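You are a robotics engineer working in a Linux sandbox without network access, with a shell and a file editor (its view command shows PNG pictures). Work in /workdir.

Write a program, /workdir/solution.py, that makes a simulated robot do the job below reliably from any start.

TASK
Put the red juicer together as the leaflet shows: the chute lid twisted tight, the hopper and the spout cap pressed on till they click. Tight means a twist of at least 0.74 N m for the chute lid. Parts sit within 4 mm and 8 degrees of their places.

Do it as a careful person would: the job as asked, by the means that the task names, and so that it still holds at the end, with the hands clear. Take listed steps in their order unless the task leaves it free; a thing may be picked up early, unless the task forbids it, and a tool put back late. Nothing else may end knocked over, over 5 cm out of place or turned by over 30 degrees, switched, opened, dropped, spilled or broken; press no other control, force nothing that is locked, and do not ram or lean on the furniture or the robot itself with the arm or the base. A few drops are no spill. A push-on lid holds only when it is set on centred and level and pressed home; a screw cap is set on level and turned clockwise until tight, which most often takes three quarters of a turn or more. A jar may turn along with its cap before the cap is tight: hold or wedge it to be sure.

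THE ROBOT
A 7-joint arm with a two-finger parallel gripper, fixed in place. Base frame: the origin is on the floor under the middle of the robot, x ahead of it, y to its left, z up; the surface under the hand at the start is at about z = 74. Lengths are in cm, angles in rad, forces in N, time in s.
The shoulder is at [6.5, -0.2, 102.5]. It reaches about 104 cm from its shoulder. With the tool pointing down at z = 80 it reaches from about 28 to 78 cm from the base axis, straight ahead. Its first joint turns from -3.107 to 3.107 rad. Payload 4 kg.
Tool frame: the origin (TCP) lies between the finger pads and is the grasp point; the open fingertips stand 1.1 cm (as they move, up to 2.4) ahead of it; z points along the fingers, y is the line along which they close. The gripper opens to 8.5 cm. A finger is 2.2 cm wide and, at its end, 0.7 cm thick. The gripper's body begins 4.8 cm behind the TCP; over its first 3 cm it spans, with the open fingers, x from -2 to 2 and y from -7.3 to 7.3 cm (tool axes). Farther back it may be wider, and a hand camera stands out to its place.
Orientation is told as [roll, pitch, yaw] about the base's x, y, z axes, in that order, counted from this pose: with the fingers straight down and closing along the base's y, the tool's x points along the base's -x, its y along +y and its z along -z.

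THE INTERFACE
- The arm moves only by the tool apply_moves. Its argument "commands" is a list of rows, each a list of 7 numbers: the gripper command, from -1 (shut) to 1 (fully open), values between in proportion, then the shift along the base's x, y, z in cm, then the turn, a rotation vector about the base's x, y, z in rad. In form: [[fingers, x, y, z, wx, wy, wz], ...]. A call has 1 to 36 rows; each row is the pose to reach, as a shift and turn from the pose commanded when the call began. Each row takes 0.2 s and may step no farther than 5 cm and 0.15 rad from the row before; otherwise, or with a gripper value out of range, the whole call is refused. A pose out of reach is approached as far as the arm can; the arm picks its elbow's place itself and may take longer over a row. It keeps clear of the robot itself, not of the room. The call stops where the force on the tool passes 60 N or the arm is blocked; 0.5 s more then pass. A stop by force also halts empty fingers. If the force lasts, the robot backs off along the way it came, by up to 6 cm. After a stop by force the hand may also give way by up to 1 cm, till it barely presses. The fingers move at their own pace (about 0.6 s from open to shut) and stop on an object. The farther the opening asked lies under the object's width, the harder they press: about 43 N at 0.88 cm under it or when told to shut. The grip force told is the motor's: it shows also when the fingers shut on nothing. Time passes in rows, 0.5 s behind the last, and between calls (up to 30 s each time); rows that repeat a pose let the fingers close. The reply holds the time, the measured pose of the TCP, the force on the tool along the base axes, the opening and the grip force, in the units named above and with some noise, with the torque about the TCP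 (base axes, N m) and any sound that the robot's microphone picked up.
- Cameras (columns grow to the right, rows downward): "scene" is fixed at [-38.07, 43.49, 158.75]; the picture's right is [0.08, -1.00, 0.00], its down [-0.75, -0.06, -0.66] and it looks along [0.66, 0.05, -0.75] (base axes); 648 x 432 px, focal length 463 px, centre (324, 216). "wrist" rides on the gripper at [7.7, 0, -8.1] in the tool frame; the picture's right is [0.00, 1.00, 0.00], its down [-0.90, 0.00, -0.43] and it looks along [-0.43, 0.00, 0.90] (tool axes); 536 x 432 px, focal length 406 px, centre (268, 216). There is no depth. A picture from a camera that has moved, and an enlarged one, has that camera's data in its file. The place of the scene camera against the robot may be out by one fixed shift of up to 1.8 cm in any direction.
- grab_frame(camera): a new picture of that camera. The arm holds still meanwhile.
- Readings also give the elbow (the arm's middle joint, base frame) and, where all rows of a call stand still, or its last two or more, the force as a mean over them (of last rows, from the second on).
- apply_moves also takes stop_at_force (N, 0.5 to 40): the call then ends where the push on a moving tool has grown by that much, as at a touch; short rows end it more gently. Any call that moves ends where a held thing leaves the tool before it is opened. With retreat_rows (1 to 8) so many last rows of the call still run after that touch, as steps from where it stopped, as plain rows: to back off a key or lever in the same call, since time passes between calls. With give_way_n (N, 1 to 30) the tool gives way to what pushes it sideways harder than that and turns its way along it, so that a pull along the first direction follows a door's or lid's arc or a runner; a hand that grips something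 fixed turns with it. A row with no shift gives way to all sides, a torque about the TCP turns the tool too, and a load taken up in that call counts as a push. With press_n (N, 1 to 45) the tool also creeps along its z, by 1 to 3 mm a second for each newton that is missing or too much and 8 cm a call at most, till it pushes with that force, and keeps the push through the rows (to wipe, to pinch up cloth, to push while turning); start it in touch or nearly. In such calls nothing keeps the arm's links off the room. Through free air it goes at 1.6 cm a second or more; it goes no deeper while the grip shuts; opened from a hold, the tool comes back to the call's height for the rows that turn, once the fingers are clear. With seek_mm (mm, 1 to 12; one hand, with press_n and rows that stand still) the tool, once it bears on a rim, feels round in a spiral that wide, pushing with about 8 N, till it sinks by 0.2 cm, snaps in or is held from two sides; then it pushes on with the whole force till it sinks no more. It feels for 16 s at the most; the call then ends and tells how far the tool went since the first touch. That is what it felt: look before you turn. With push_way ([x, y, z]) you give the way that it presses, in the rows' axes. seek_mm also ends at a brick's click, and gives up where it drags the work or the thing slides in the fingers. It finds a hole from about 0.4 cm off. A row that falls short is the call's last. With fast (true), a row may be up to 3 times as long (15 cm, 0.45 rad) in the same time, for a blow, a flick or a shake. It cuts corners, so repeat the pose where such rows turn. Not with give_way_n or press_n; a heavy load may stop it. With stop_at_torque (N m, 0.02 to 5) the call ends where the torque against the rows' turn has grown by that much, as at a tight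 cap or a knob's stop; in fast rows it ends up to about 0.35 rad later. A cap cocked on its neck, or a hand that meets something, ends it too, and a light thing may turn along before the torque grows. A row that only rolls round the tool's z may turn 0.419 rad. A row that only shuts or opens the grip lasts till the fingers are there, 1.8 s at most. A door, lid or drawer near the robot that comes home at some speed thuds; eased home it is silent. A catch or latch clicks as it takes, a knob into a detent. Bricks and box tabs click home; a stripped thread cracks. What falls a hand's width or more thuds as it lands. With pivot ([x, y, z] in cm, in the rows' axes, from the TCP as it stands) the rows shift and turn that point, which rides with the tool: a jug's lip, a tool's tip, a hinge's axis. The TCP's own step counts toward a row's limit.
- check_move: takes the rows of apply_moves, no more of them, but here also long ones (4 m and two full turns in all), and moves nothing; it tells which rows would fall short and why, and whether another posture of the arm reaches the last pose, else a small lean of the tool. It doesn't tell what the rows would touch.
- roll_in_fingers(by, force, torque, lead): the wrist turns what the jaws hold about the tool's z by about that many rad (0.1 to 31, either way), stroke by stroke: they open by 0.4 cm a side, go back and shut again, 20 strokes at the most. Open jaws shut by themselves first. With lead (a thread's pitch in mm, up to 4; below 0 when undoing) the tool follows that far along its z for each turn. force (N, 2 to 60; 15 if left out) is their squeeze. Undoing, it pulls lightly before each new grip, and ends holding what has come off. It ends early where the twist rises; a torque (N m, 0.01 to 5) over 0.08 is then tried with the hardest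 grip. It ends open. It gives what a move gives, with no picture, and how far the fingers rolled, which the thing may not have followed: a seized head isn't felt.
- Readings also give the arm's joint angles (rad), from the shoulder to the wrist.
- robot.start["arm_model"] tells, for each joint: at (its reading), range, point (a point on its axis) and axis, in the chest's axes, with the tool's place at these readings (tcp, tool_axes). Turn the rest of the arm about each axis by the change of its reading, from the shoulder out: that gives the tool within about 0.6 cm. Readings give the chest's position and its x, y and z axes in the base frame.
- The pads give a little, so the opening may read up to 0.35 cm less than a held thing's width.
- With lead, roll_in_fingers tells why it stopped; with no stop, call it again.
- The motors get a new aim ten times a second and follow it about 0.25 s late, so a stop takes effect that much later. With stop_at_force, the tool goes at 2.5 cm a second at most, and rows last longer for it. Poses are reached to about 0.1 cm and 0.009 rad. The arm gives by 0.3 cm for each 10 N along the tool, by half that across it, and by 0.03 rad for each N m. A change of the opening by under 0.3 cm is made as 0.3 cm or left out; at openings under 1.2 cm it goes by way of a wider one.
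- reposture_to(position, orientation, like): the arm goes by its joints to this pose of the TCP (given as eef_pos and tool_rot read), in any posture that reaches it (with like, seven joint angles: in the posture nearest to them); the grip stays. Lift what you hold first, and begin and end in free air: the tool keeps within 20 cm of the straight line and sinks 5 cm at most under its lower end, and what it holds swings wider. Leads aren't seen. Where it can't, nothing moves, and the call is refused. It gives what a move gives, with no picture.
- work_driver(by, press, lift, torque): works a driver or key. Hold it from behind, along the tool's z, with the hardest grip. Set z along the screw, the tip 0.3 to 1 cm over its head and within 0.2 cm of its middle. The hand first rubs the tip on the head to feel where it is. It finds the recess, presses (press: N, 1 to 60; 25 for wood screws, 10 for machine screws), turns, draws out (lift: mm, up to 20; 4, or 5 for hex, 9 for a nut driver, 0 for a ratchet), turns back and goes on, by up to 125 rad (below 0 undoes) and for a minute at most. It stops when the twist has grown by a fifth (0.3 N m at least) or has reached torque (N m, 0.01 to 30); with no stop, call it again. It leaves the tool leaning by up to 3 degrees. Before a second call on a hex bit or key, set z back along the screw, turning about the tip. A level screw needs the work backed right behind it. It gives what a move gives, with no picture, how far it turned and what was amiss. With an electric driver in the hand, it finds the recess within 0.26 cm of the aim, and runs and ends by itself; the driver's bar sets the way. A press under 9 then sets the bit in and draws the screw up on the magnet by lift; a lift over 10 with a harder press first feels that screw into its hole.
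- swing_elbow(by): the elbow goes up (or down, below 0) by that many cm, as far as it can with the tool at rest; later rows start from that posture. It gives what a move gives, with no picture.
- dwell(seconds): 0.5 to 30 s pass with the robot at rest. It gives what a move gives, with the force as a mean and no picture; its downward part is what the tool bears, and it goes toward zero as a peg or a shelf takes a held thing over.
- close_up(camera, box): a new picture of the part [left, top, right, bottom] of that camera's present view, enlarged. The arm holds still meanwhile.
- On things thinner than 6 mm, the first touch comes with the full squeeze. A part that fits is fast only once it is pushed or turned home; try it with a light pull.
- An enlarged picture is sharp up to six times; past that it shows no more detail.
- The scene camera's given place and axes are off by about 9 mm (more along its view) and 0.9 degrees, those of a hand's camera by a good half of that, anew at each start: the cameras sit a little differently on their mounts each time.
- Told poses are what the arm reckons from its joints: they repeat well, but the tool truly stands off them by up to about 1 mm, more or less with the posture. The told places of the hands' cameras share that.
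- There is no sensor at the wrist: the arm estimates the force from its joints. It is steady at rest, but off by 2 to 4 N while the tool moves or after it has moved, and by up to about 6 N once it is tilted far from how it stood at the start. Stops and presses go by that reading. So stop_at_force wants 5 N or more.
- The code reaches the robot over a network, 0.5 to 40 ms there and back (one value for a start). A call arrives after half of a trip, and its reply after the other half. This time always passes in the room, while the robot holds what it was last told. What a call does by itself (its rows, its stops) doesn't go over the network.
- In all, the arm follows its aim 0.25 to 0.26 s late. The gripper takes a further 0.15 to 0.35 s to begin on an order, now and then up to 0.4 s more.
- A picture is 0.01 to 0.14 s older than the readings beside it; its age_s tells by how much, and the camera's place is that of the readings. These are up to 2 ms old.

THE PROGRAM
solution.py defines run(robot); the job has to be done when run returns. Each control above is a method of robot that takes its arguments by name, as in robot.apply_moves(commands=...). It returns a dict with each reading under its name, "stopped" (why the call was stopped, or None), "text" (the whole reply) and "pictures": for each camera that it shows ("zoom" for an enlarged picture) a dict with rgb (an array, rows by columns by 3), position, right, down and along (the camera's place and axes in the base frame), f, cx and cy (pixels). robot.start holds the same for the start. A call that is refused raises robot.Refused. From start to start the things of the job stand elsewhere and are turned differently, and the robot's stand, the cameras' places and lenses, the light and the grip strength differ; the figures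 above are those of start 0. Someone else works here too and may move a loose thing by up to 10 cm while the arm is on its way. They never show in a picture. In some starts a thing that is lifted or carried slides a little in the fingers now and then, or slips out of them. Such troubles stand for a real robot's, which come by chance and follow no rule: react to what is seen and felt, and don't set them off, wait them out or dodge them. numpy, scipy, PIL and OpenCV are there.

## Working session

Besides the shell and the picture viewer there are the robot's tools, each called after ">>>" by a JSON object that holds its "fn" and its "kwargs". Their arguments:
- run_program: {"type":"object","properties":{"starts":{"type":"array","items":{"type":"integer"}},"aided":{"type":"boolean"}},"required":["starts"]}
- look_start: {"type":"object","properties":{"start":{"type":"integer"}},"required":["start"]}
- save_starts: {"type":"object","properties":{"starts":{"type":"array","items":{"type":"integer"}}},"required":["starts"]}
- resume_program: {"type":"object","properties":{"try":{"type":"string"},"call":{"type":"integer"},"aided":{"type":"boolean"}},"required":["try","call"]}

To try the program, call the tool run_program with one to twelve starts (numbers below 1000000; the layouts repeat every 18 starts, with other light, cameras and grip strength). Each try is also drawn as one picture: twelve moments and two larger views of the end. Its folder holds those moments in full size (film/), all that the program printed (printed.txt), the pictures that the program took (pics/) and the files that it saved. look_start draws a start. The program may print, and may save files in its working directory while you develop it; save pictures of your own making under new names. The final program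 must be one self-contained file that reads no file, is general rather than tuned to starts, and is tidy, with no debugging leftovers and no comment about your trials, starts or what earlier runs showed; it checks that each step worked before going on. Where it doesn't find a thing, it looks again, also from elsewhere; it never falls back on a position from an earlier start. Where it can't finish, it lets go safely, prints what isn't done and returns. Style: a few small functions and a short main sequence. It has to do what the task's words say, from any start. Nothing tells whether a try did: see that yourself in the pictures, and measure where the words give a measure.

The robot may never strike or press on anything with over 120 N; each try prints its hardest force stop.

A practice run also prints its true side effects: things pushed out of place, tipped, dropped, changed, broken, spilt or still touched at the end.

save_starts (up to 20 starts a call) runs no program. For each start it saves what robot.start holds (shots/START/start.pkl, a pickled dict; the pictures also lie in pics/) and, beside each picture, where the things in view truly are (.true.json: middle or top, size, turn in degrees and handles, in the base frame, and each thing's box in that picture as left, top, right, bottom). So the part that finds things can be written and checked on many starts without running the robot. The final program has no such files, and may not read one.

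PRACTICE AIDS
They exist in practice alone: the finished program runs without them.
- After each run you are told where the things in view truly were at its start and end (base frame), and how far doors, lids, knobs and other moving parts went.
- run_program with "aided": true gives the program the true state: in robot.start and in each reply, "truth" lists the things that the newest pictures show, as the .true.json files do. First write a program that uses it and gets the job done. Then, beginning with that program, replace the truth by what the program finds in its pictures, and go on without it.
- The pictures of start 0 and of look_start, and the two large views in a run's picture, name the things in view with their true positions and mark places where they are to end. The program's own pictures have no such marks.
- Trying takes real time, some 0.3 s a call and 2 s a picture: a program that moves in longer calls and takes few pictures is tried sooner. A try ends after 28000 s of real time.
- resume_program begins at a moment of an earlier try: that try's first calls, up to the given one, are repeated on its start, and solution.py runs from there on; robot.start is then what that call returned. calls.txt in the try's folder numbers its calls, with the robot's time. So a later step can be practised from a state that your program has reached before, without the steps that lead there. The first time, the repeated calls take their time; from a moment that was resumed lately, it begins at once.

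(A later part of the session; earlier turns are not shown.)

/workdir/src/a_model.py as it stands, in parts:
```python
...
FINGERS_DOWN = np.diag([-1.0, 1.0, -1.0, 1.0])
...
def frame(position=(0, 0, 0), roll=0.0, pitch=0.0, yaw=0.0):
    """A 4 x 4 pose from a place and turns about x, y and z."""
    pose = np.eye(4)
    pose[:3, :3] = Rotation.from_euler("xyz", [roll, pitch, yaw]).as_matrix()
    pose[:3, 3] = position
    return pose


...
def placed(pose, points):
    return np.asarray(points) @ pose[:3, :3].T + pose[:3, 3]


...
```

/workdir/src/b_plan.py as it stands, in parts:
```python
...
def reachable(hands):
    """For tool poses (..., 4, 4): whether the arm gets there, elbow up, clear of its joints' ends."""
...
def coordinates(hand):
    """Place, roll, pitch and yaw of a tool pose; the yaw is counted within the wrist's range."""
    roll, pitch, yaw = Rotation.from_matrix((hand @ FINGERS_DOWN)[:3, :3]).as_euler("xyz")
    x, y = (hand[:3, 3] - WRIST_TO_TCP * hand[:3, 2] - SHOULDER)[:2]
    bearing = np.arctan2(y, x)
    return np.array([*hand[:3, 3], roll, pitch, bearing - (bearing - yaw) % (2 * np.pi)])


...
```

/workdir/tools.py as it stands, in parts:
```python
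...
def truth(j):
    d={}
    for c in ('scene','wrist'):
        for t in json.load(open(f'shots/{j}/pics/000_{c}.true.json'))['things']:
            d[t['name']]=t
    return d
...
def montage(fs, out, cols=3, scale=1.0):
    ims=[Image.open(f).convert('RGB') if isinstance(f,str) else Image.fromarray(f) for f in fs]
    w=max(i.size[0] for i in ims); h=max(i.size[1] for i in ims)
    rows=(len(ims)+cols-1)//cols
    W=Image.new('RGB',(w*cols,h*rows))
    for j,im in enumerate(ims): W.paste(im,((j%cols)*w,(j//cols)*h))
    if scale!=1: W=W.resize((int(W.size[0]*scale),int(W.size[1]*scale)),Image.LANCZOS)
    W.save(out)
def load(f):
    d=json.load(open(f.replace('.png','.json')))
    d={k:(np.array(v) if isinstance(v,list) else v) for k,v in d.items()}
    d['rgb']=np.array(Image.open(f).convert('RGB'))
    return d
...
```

```bash
cd /workdir; cat runs/018_start0/printed.txt | grep -v grab_frame | sed -e "s/'size': [^]]*], //g" | cut -c1-200; tail -3 runs/018_start0/calls.txt
```

```text
 #2 apply 2 [25.97, 39.82, 111.16] [-0.003, 0.002, -2.199] F [0.3, 0.2, 1.2] T [-0.09, -0.01, -0.02] w 4.68 0.1 q 1.4 0.3 0.4 1.3 -0.1 1.6 -0.1 
 #3 apply 21 6 [26.02, 39.81, 106.43] [0.0, -0.002, -2.199] F [0.7, -0.4, 2.4] T [0.0, 0.02, 0.07] w 4.68 0.0 q 1.4 0.3 0.4 1.4 -0.1 1.4 -0.1 ["stopped in row 20: the force on the tool changed by as m
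[0.02       0.01       0.27746713]
 #4 close_up scene [307, 112, 439, 200]
 #5 apply 6 8 [0, 0, -1] [26.03, 39.83, 106.39] [0.0, 0.002, -2.201] F [0.2, -1.2, 8.1] T [-0.03, 0.01, 0.07] w 4.71 0.9 q 1.4 0.3 0.4 1.4 -0.1 1.4 -0.1 ['mean force: [0.28, -1.16, 7.05]']
   TRUE {'name': 'feed hopper', 'centre': [26.0, 39.8, 104.8], 'yaw': 42.0, 'tilt': 0, 'foot_top_z': [102.6, 107.0]}
 #7 apply 6 12 [0, 0, -1] [26.04, 39.84, 106.35] [0.0, 0.005, -2.201] F [-0.3, -1.9, 11.3] T [-0.03, -0.03, 0.06] w 4.71 0.8 q 1.4 0.3 0.4 1.4 -0.1 1.4 -0.1 ['mean force: [-0.24, -1.84, 10.96]']
   TRUE {'name': 'feed hopper', 'centre': [26.0, 39.8, 104.8], 'yaw': 42.0, 'tilt': 0, 'foot_top_z': [102.6, 107.0]}
 #9 apply 6 16 [0, 0, -1] [26.07, 39.83, 106.33] [0.0, 0.005, -2.201] F [-0.9, -2.7, 15.3] T [-0.14, -0.03, 0.04] w 4.77 2.1 q 1.4 0.3 0.4 1.4 -0.1 1.4 -0.1 ['mean force: [-0.8, -2.72, 15.28]']
   TRUE {'name': 'feed hopper', 'centre': [26.0, 39.8, 104.8], 'yaw': 42.0, 'tilt': 0, 'foot_top_z': [102.6, 107.0]}
 #11 apply 6 20 [0, 0, -1] [26.06, 39.83, 106.32] [0.0, 0.007, -2.201] F [0.0, -2.5, 18.6] T [-0.18, -0.06, 0.07] w 4.8 2.4 q 1.4 0.3 0.4 1.4 -0.1 1.4 -0.1 ['mean force: [-1.1, -3.29, 19.47]']
   TRUE {'name': 'feed hopper', 'centre': [26.0, 39.8, 104.8], 'yaw': 42.0, 'tilt': 0, 'foot_top_z': [102.6, 107.0]}
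 #13 apply 6 24 [0, 0, -1] [26.02, 39.86, 106.19] [0.003, 0.004, -2.199] F [-1.4, -2.5, 21.7] T [-0.33, 0.01, -0.11] w 4.68 5.3 q 1.4 0.3 0.4 1.4 -0.1 1.4 -0.1 ['mean force: [-1.14, -2.82, 22.5]', 'he
   TRUE {'name': 'feed hopper', 'centre': [26.0, 39.7, 104.7], 'yaw': 42.0, 'tilt': 0, 'foot_top_z': [102.5, 106.9]}
 #15 apply 6 [26.01, 39.8, 108.71] [0.003, 0.002, -2.199] F [0.4, 0.2, 0.4] T [-0.09, -0.17, -0.32] w 4.53 0.1 q 1.3 0.3 0.4 1.3 -0.1 1.5 -0.1 ['stopped in row 3: the held thing left the tool; the com
   TRUE {'name': 'feed hopper', 'centre': [26.0, 39.7, 104.7], 'yaw': 42.0, 'tilt': 0, 'foot_top_z': [102.5, 106.9]}
===== food pusher
plan food pusher -4.99 pitch 0.0 clear 2.5 2.5
 #17 apply 15 [45.82, 10.64, 93.86] [0.002, 0.002, -2.215] F [-0.1, 0.5, 0.8] T [-0.15, -0.08, 0.08] w 5.52 0.1 q 0.6 0.4 0.5 1.8 -0.2 1.0 0.9 
 #18 swing 10 [45.81, 10.63, 93.85] [0.002, 0.002, -2.215] F [-0.1, 0.5, 0.8] T [-0.14, -0.08, 0.07] w 5.52 0.1 q 0.6 0.4 0.5 1.8 -0.2 1.0 0.9 ['out of reach, approached as far as the arm can: row 1']
   TRUE {'name': 'food pusher', 'centre': [45.8, 10.6, 79.6], 'yaw': -17.0, 'tilt': 0, 'foot_top_z': [74.0, 85.2]}
 #20 apply 2 [45.79, 10.59, 88.04] [-0.002, -0.003, -2.215] F [0.0, 0.1, 2.2] T [-0.14, -0.09, 0.03] w 5.52 0.1 q 0.6 0.5 0.5 1.9 -0.3 0.9 0.9 
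 #21 apply 7 10 [45.81, 10.61, 84.83] [0.0, -0.004, -2.223] F [0.1, 0.1, 1.2] T [-0.1, -0.1, 0.14] w 5.52 0.0 q 0.6 0.5 0.4 1.9 -0.3 0.8 1.0 
 #22 apply 1 [45.81, 10.61, 84.86] [0.0, -0.004, -2.223] F [0.1, 0.0, 1.2] T [-0.08, -0.09, 0.12] w 3.0 42.4 q 0.6 0.5 0.4 1.9 -0.3 0.8 1.0 ['mean force: [0.14, 0.04, 1.26]']
 #23 apply 2 [45.84, 10.57, 87.84] [0.005, 0.0, -2.215] F [0.3, 0.5, -0.1] T [-0.12, -0.07, -0.1] w 3.0 43.0 q 0.6 0.5 0.4 1.9 -0.3 0.8 0.9 
   TRUE {'name': 'food pusher', 'centre': [45.9, 10.6, 82.6], 'yaw': -16.0, 'tilt': 1, 'foot_top_z': [77.0, 88.2]}
 #25 apply 18 [25.9, 39.71, 118.51] [-0.007, 0.005, -2.236] F [0.5, 0.0, 0.7] T [0.09, -0.11, 0.04] w 3.0 42.5 q 1.4 0.3 0.4 1.0 -0.1 1.8 -0.1 
 #26 apply 1 [26.04, 39.75, 118.59] [0.0, -0.002, -2.236] F [0.4, -0.1, 0.7] T [-0.07, -0.02, -0.08] w 3.0 43.5 q 1.3 0.3 0.4 1.0 -0.1 1.8 -0.1 
 #27 apply 1 [26.07, 39.63, 118.59] [0.0, -0.002, -2.227] F [0.5, -0.1, 0.5] T [-0.08, 0.02, -0.03] w 3.0 42.4 q 1.3 0.3 0.4 1.0 -0.1 1.8 -0.1 
 #28 apply 1 [25.9, 39.76, 118.69] [0.006, 0.005, -2.236] F [0.9, -0.4, 0.6] T [0.06, 0.08, -0.02] w 3.0 43.1 q 1.4 0.3 0.4 1.0 -0.1 1.8 -0.1 
   TRUE {'name': 'food pusher', 'centre': [26.0, 39.7, 113.4], 'yaw': -18.0, 'tilt': 1, 'foot_top_z': [107.8, 119.1]}
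 #30 close_up scene [274, 93, 471, 224]
 #31 apply 22 6 [25.99, 39.68, 107.97] [0.0, -0.002, -2.236] F [0.5, 1.4, 1.2] T [-0.28, 0.07, -0.06] w 3.0 42.6 q 1.4 0.3 0.4 1.4 -0.1 1.5 -0.1 
 #32 apply 12 6 [26.01, 39.67, 107.94] [0.0, -0.002, -2.236] F [0.8, 1.1, 2.0] T [-0.28, 0.12, -0.05] w 3.0 43.0 q 1.4 0.3 0.4 1.4 -0.1 1.5 -0.1 ["stopped in row 5: the force on the tool changed by as
   seat error [ 0.01 -0.03  0.35]
 #33 close_up scene [307, 115, 438, 203]
 #34 apply 1 [26.0, 39.67, 107.94] [0.0, -0.002, -2.236] F [0.6, 1.3, 1.8] T [-0.3, 0.08, -0.08] w 4.23 0.0 q 1.4 0.3 0.4 1.4 -0.1 1.5 -0.1 ['mean force: [0.67, 1.22, 1.84]']
 #35 apply 6 [26.08, 39.64, 115.92] [-0.002, 0.0, -2.236] F [-0.3, 0.1, 0.3] T [-0.19, -0.17, -0.21] w 4.23 0.0 q 1.3 0.3 0.4 1.1 -0.1 1.7 -0.1 
   TRUE {'name': 'food pusher', 'centre': [26.0, 39.7, 102.7], 'yaw': -18.0, 'tilt': 0, 'foot_top_z': [97.1, 108.3]}
   SEAT [26.   39.7  96.75] got [26.  39.7 97.1]
 #37 close_up scene [307, 112, 439, 200]
 #38 close_up scene [219, 101, 517, 300]
381 372.0 s grab_frame
382 372.0 s close_up
383 372.0 s close_up
```

View /workdir/runs/018_start0/film.png

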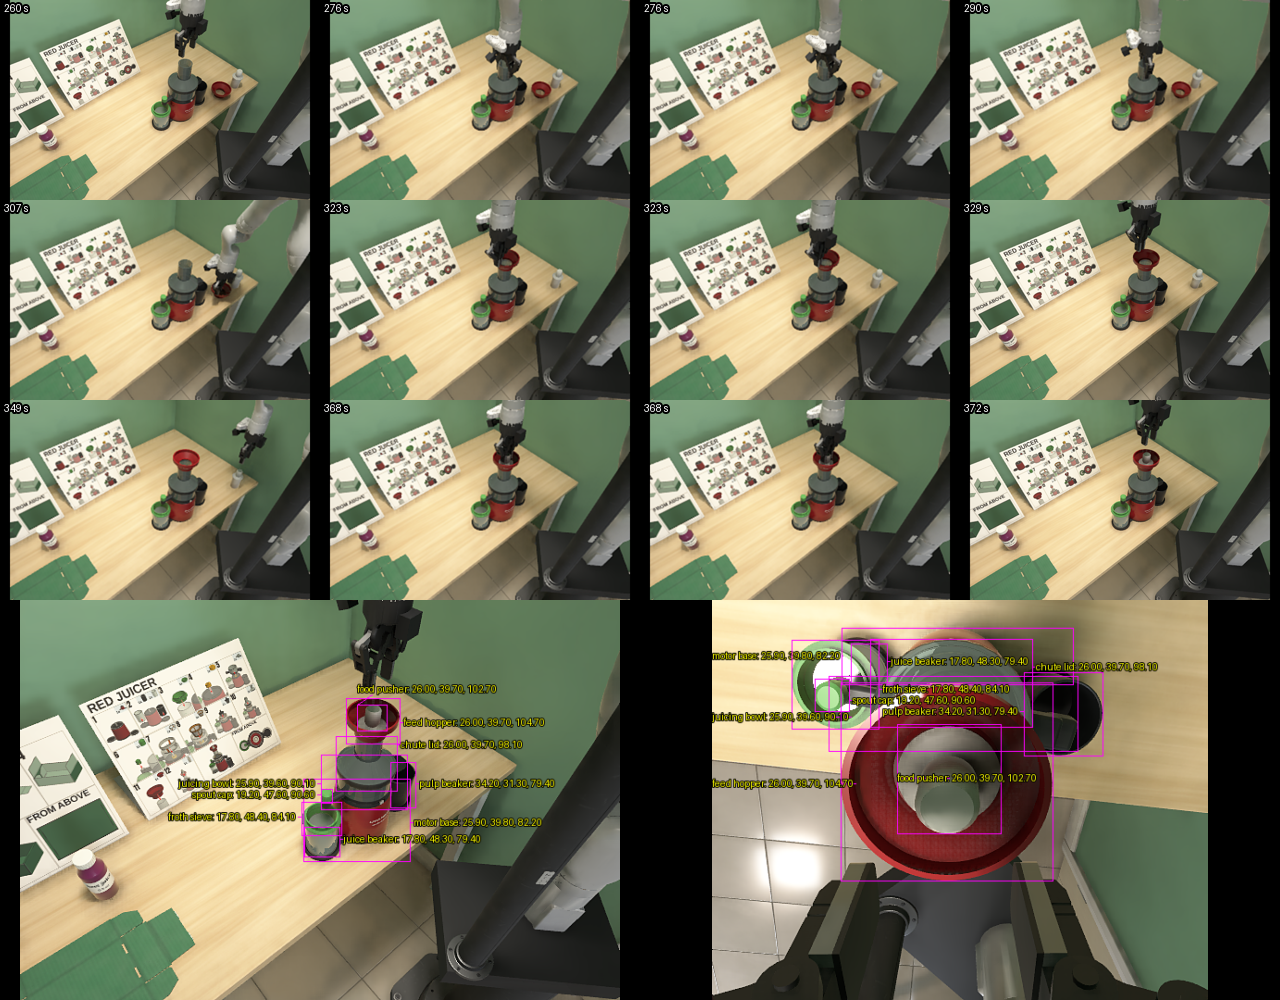

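```bash
cd /workdir; python - <<'E'
from tools import *
exec(open('src/a_model.py').read())
for j in list(range(0,36,3)):
    s=pickle.load(open(f'shots/{j}/start.pkl','rb')); p=s['pictures']['wrist']
    H=frame(s['eef_pos'],*s['tool_rot'])@FINGERS_DOWN
    C=np.eye(4); C[:3,:3]=np.stack([p['right'],p['down'],p['along']],1); C[:3,3]=p['position']
    M=np.linalg.inv(H)@C; T=truth(j); b=T['motor base']
    print(j, s['eef_pos'], s['tool_rot'], M[:3,3].round(2), M[:3,2].round(3), round(p['f'],1), p['cx'],p['cy'], p['rgb'].shape, b['centre'], b['foot_top_z'], b['yaw'])
print({k:(v if k!='rgb' else 0) for k,v in p.items()})
montage([f'shots/{j}/pics/000_wrist.png' for j in range(18,36)],'pics/m.png',6,0.5)
montage([f'shots/{j}/pics/000_scene.png' for j in range(18,36)],'pics/m2.png',5,0.55)
E
```

```text
0 [19.56, 32.12, 110.52] [0.0, 0.0, 0.0] [ 7.71  0.01 -8.25] [-0.43   0.     0.903] 405.8 268.0 216.0 (432, 536, 3) [26.0, 39.8, 82.2] [74.0, 90.5] -45.0
3 [4.86, 45.66, 106.22] [0.0, -0.002, 0.0] [ 7.69  0.02 -8.2 ] [-0.431  0.     0.902] 405.8 268.0 216.0 (432, 536, 3) [26.0, 46.9, 82.2] [74.0, 90.5] -45.0
6 [37.64, -1.14, 112.63] [0.0, -0.003, -0.002] [ 7.71  0.05 -8.25] [-0.431  0.     0.902] 405.8 268.0 216.0 (432, 536, 3) [36.6, 36.3, 82.2] [74.0, 90.5] -45.0
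9 [43.48, 14.98, 111.05] [0.002, -0.002, 0.0] [ 7.65  0.05 -8.26] [-0.429 -0.002  0.903] 405.8 268.0 216.0 (432, 536, 3) [43.6, 36.3, 82.2] [74.0, 90.5] -45.0
12 [25.62, 36.74, 104.17] [0.002, 0.004, -0.005] [ 7.69 -0.05 -8.24] [-0.432 -0.     0.902] 405.8 268.0 216.0 (432, 536, 3) [31.1, 39.4, 82.2] [74.0, 90.5] -41.0
15 [45.64, 5.47, 103.76] [0.0, 0.0, 0.0] [ 7.68  0.02 -8.27] [-0.43   0.     0.903] 405.8 268.0 216.0 (432, 536, 3) [23.9, 38.3, 82.2] [74.0, 90.5] -45.0
18 [14.52, 43.66, 103.0] [0.002, 0.0, -0.002] [ 7.67 -0.04 -8.28] [-0.429 -0.001  0.903] 405.8 268.0 216.0 (432, 536, 3) [26.0, 39.8, 82.2] [74.0, 90.5] -45.0
21 [22.46, 35.84, 113.02] [0.002, 0.002, 0.0] [ 7.7   0.05 -8.24] [-0.433 -0.001  0.901] 405.8 268.0 216.0 (432, 536, 3) [26.0, 46.9, 82.2] [74.0, 90.5] -45.0
24 [42.41, 4.22, 106.06] [0.0, 0.0, -0.002] [ 7.7   0.02 -8.29] [-0.43   0.001  0.903] 405.8 268.0 216.0 (432, 536, 3) [36.6, 36.3, 82.2] [74.0, 90.5] -45.0
27 [33.94, 30.93, 110.85] [-0.007, 0.002, -0.002] [ 7.69 -0.02 -8.24] [-0.43   0.001  0.903] 405.8 268.0 216.0 (432, 536, 3) [43.6, 36.3, 82.2] [74.0, 90.5] -45.0
30 [10.17, 45.31, 103.6] [0.0, 0.0, 0.0] [ 7.67 -0.02 -8.21] [-0.429 -0.001  0.903] 405.8 268.0 216.0 (432, 536, 3) [31.1, 39.4, 82.2] [74.0, 90.5] -41.0
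33 [44.0, 10.48, 108.83] [0.002, 0.0, 0.0] [ 7.72  0.01 -8.25] [-0.43  -0.003  0.903] 405.8 268.0 216.0 (432, 536, 3) [23.9, 38.3, 82.2] [74.0, 90.5] -45.0
{'position': array([ 36.28,  10.47, 117.08]), 'right': array([ 5.0e-04,  1.0e+00, -1.4e-03]), 'down': array([9.026e-01, 2.000e-04, 4.305e-01]), 'along': array([ 0.4305, -0.0014, -0.9026]), 'f': 405.8, 'cx': 268.0, 'cy': 216.0, 'age_s': 0.023, 'rgb': 0}
```

View /workdir/pics/m.png

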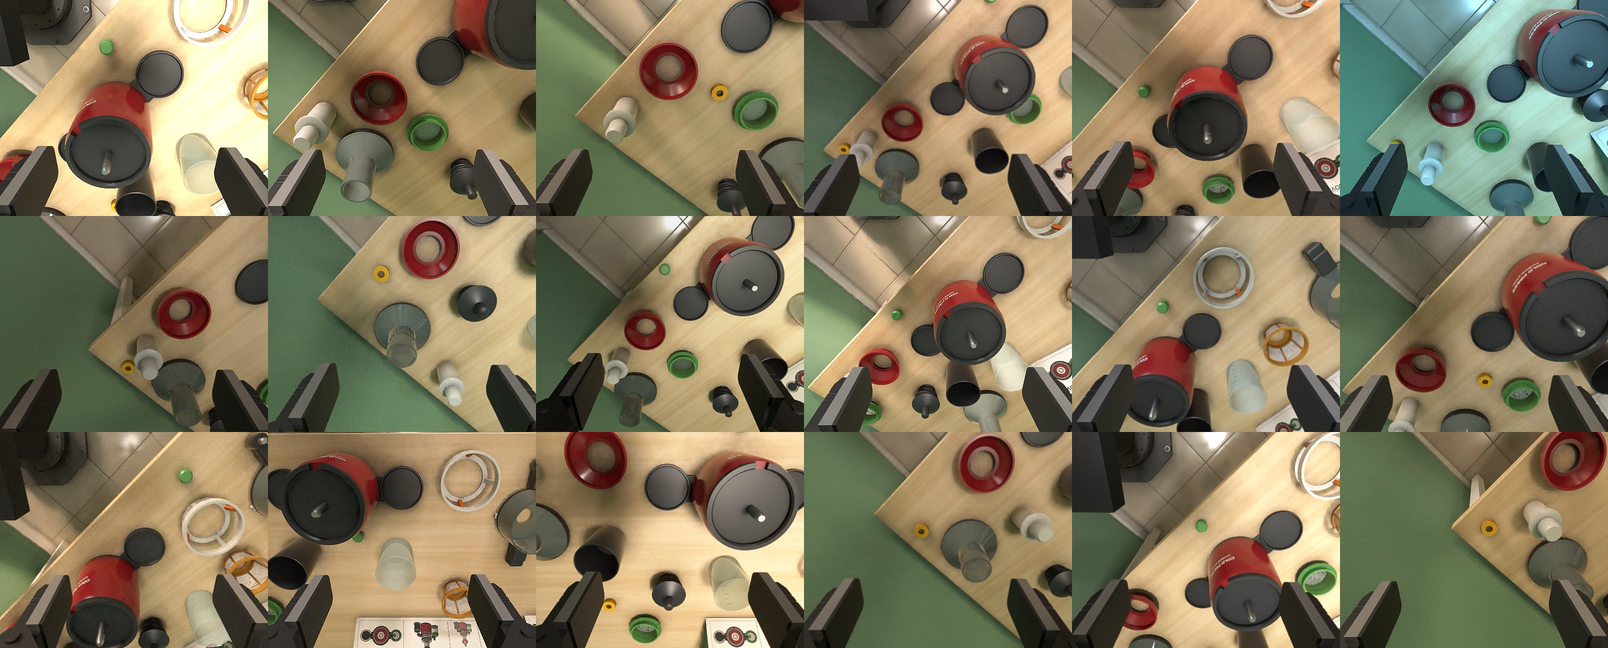

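View /workdir/pics/m2.png

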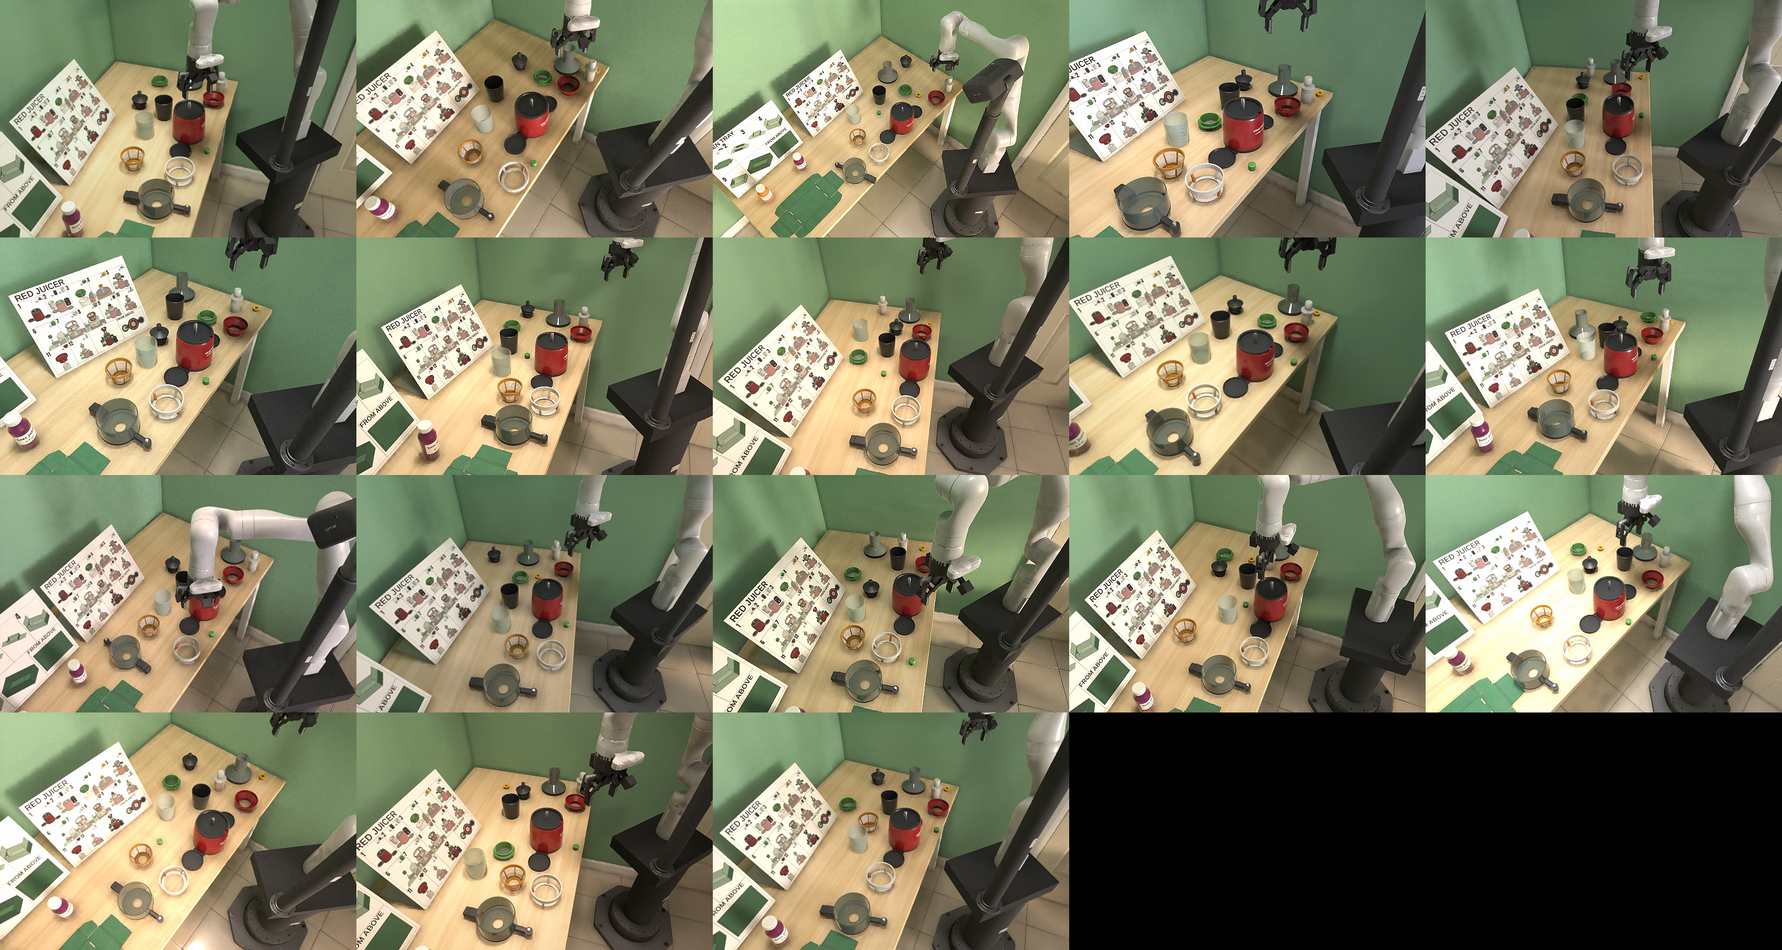

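```bash
cd /workdir; python - <<'E'
from tools import *
exec(open('src/a_model.py').read()); exec(open('src/b_plan.py').read())
for j in range(36):
    s=pickle.load(open(f'shots/{j}/start.pkl','rb'))
    H=frame(s['eef_pos'],*s['tool_rot'])@FINGERS_DOWN
    T=truth(j); b=T['motor base']; B=frame([*b['centre'][:2],74],yaw=np.radians(b['yaw']))
    print(j, np.round(s['joint angles'],2), coordinates(H)[5].round(2), reachable(H), placed(np.linalg.inv(B),H[:3,3]).round(0), s['chest position'], np.round(s['arm_model']['point'][1],1))
E
```

```text
0 [1.17 0.09 0.   1.58 0.   1.48 1.97] 0.0 True [  1. -10.  37.] [-0.0, -0.0, 102.49] [ 6.5 -0.2  0. ]
1 [ 0.29  0.48 -0.4   1.26  0.18  1.44  2.47] 0.0 False [31.  0. 31.] [0.0, 0.01, 102.47] [ 6.2 -0.5  0. ]
2 [ 0.88  0.6   1.63  1.6  -0.6   1.58 -2.39] -6.29 False [ 41. -23.  32.] [-0.0, 0.0, 102.47] [ 6.4 -0.3  0. ]
3 [ 1.62  0.35  0.04  1.37 -0.01  1.42  1.56] 0.0 True [-14. -16.  32.] [-0.01, 0.0, 102.47] [6.5 0.  0. ]
4 [ 1.11  0.29 -0.02  1.56  0.    1.28  2.02] 0.0 True [-15.  -8.  29.] [-0.02, -0.01, 102.47] [ 6.5 -0.2  0. ]
5 [ 0.81  0.23  0.    1.56 -0.    1.35  2.34] 0.0 True [ 3. -7. 32.] [0.0, 0.0, 102.48] [ 6.4 -0.4  0. ]
6 [-2.01 -0.51 -1.24  1.57 -0.49  1.72 -2.4 ] -6.29 False [ 27. -26.  39.] [0.0, 0.01, 102.48] [5.5 0.2 0. ]
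7 [-0.65  0.65 -1.51  1.55  0.64  1.55  2.29] -0.0 False [37. -5. 31.] [0.0, -0.0, 102.48] [ 5.7 -0.4  0. ]
8 [1.15 0.08 0.   1.51 0.   1.55 1.99] 0.0 True [ -8. -18.  39.] [-0.01, 0.01, 102.49] [ 6.5 -0.2  0. ]
9 [-0.24  0.32 -0.87  1.39  0.24  1.54  2.53] 0.0 False [ 15. -15.  37.] [0.01, 0.0, 102.47] [ 5.9 -0.5  0. ]
10 [ 1.18  0.24  0.04  1.33 -0.01  1.58  2.01] 0.0 True [-16.  -9.  38.] [0.01, 0.02, 102.5] [ 6.5 -0.2  0. ]
11 [-0.13  0.48 -0.8   1.43  0.35  1.37  2.46] 0.0 False [ 32. -10.  29.] [0.0, -0.01, 102.46] [ 5.9 -0.5  0. ]
12 [ 1.04  0.27 -0.05  1.55  0.01  1.32  2.05] -0.0 True [-2. -6. 30.] [0.01, -0.0, 102.48] [ 6.5 -0.3  0. ]
13 [ 0.23  0.22  0.62  1.35 -0.13  1.61 -2.77] -6.28 False [24. -4. 40.] [-0.01, -0.0, 102.49] [ 6.1 -0.5  0. ]
14 [-0.55  0.03  0.11  1.62 -0.    1.49 -2.48] -6.28 True [ 41. -12.  37.] [0.01, 0.0, 102.49] [ 5.7 -0.5  0. ]
15 [-0.72  0.7  -1.55  1.59  0.7   1.55  2.29] 0.0 False [39. -8. 30.] [0.0, 0.02, 102.48] [ 5.6 -0.4  0. ]
16 [ 0.02  0.5  -0.67  1.14  0.3   1.6   2.52] 0.0 False [37. -5. 36.] [-0.0, -0.02, 102.48] [ 6.  -0.5  0. ]
17 [ 0.55  0.25 -0.19  1.42  0.05  1.48  2.4 ] -0.0 True [ 8. -1. 36.] [-0.01, 0.01, 102.47] [ 6.3 -0.5  0. ]
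18 [ 1.38  0.34  0.    1.49 -0.    1.31  1.77] -0.0 True [-11.  -5.  29.] [-0.01, -0.0, 102.48] [ 6.5 -0.1  0. ]
19 [ 0.8   0.28 -0.05  1.57  0.01  1.3   2.29] 0.0 True [16. -6. 29.] [-0.0, 0.02, 102.48] [ 6.4 -0.4  0. ]
20 [ 0.11  0.44 -0.53  1.37  0.22  1.39  2.5 ] 0.0 False [25. -6. 30.] [-0.01, 0.0, 102.49] [ 6.1 -0.5  0. ]
21 [ 1.14  0.19  0.    1.37 -0.    1.58  2.01] 0.0 True [  5. -10.  39.] [-0.0, -0.0, 102.47] [ 6.5 -0.2  0. ]
22 [ 0.91  0.27 -0.    1.51  0.    1.36  2.23] 0.0 True [-6. -6. 32.] [0.0, -0.01, 102.48] [ 6.4 -0.3  0. ]
23 [ 0.18  0.21 -0.49  1.52  0.1   1.44  2.47] -0.0 True [ 12. -10.  35.] [0.0, 0.01, 102.47] [ 6.1 -0.5  0. ]
24 [ 2.22 -0.68  1.38  1.68  0.67  1.61  2.27] -0.0 False [ 27. -19.  32.] [0.01, -0.01, 102.48] [6.4 0.3 0. ]
25 [-0.14  0.3  -0.75  1.48  0.21  1.44  2.53] 0.0 False [30. -1. 34.] [-0.01, 0.01, 102.48] [ 5.9 -0.5  0. ]
26 [ 0.65  0.23 -0.04  1.33  0.01  1.57  2.45] 0.0 True [  9. -10.  39.] [-0.01, -0.02, 102.49] [ 6.3 -0.4  0. ]
27 [ 0.86  0.25  0.03  1.36 -0.    1.53  2.31] -0.0 True [ -3. -11.  37.] [-0.0, -0.0, 102.46] [ 6.4 -0.4  0. ]
28 [ 1.27  0.31 -0.01  1.41  0.    1.43  1.86] 0.0 True [-22.  -9.  33.] [0.0, 0.0, 102.48] [ 6.5 -0.2  0. ]
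29 [ 0.94  0.29 -0.03  1.56  0.01  1.29  2.17] 0.0 True [  6. -11.  29.] [-0.0, 0.01, 102.49] [ 6.4 -0.3  0. ]
30 [ 1.45  0.36 -0.04  1.44  0.01  1.34  1.65] 0.0 True [-20.  -9.  30.] [-0.0, 0.01, 102.48] [ 6.5 -0.1  0. ]
31 [ 0.32  0.47 -0.39  1.2   0.17  1.51  2.45] 0.0 True [-11.  -0.  33.] [0.0, -0.0, 102.48] [ 6.2 -0.5  0. ]
32 [-0.61  0.63 -1.48  1.54  0.63  1.54  2.27] -0.0 False [11. -0. 31.] [0.0, 0.02, 102.47] [ 5.7 -0.4  0. ]
33 [-0.57  0.47 -1.31  1.48  0.45  1.54  2.42] 0.0 False [34. -5. 35.] [0.0, 0.01, 102.47] [ 5.7 -0.4  0. ]
34 [ 1.4   0.24 -0.07  1.54  0.02  1.36  1.68] -0.0 True [ -7. -17.  32.] [0.0, -0.0, 102.49] [ 6.5 -0.1  0. ]
35 [ 0.29  0.32  0.59  1.49 -0.18  1.38 -2.83] -6.28 False [ 38. -16.  32.] [0.0, -0.0, 102.49] [ 6.2 -0.5  0. ]
```

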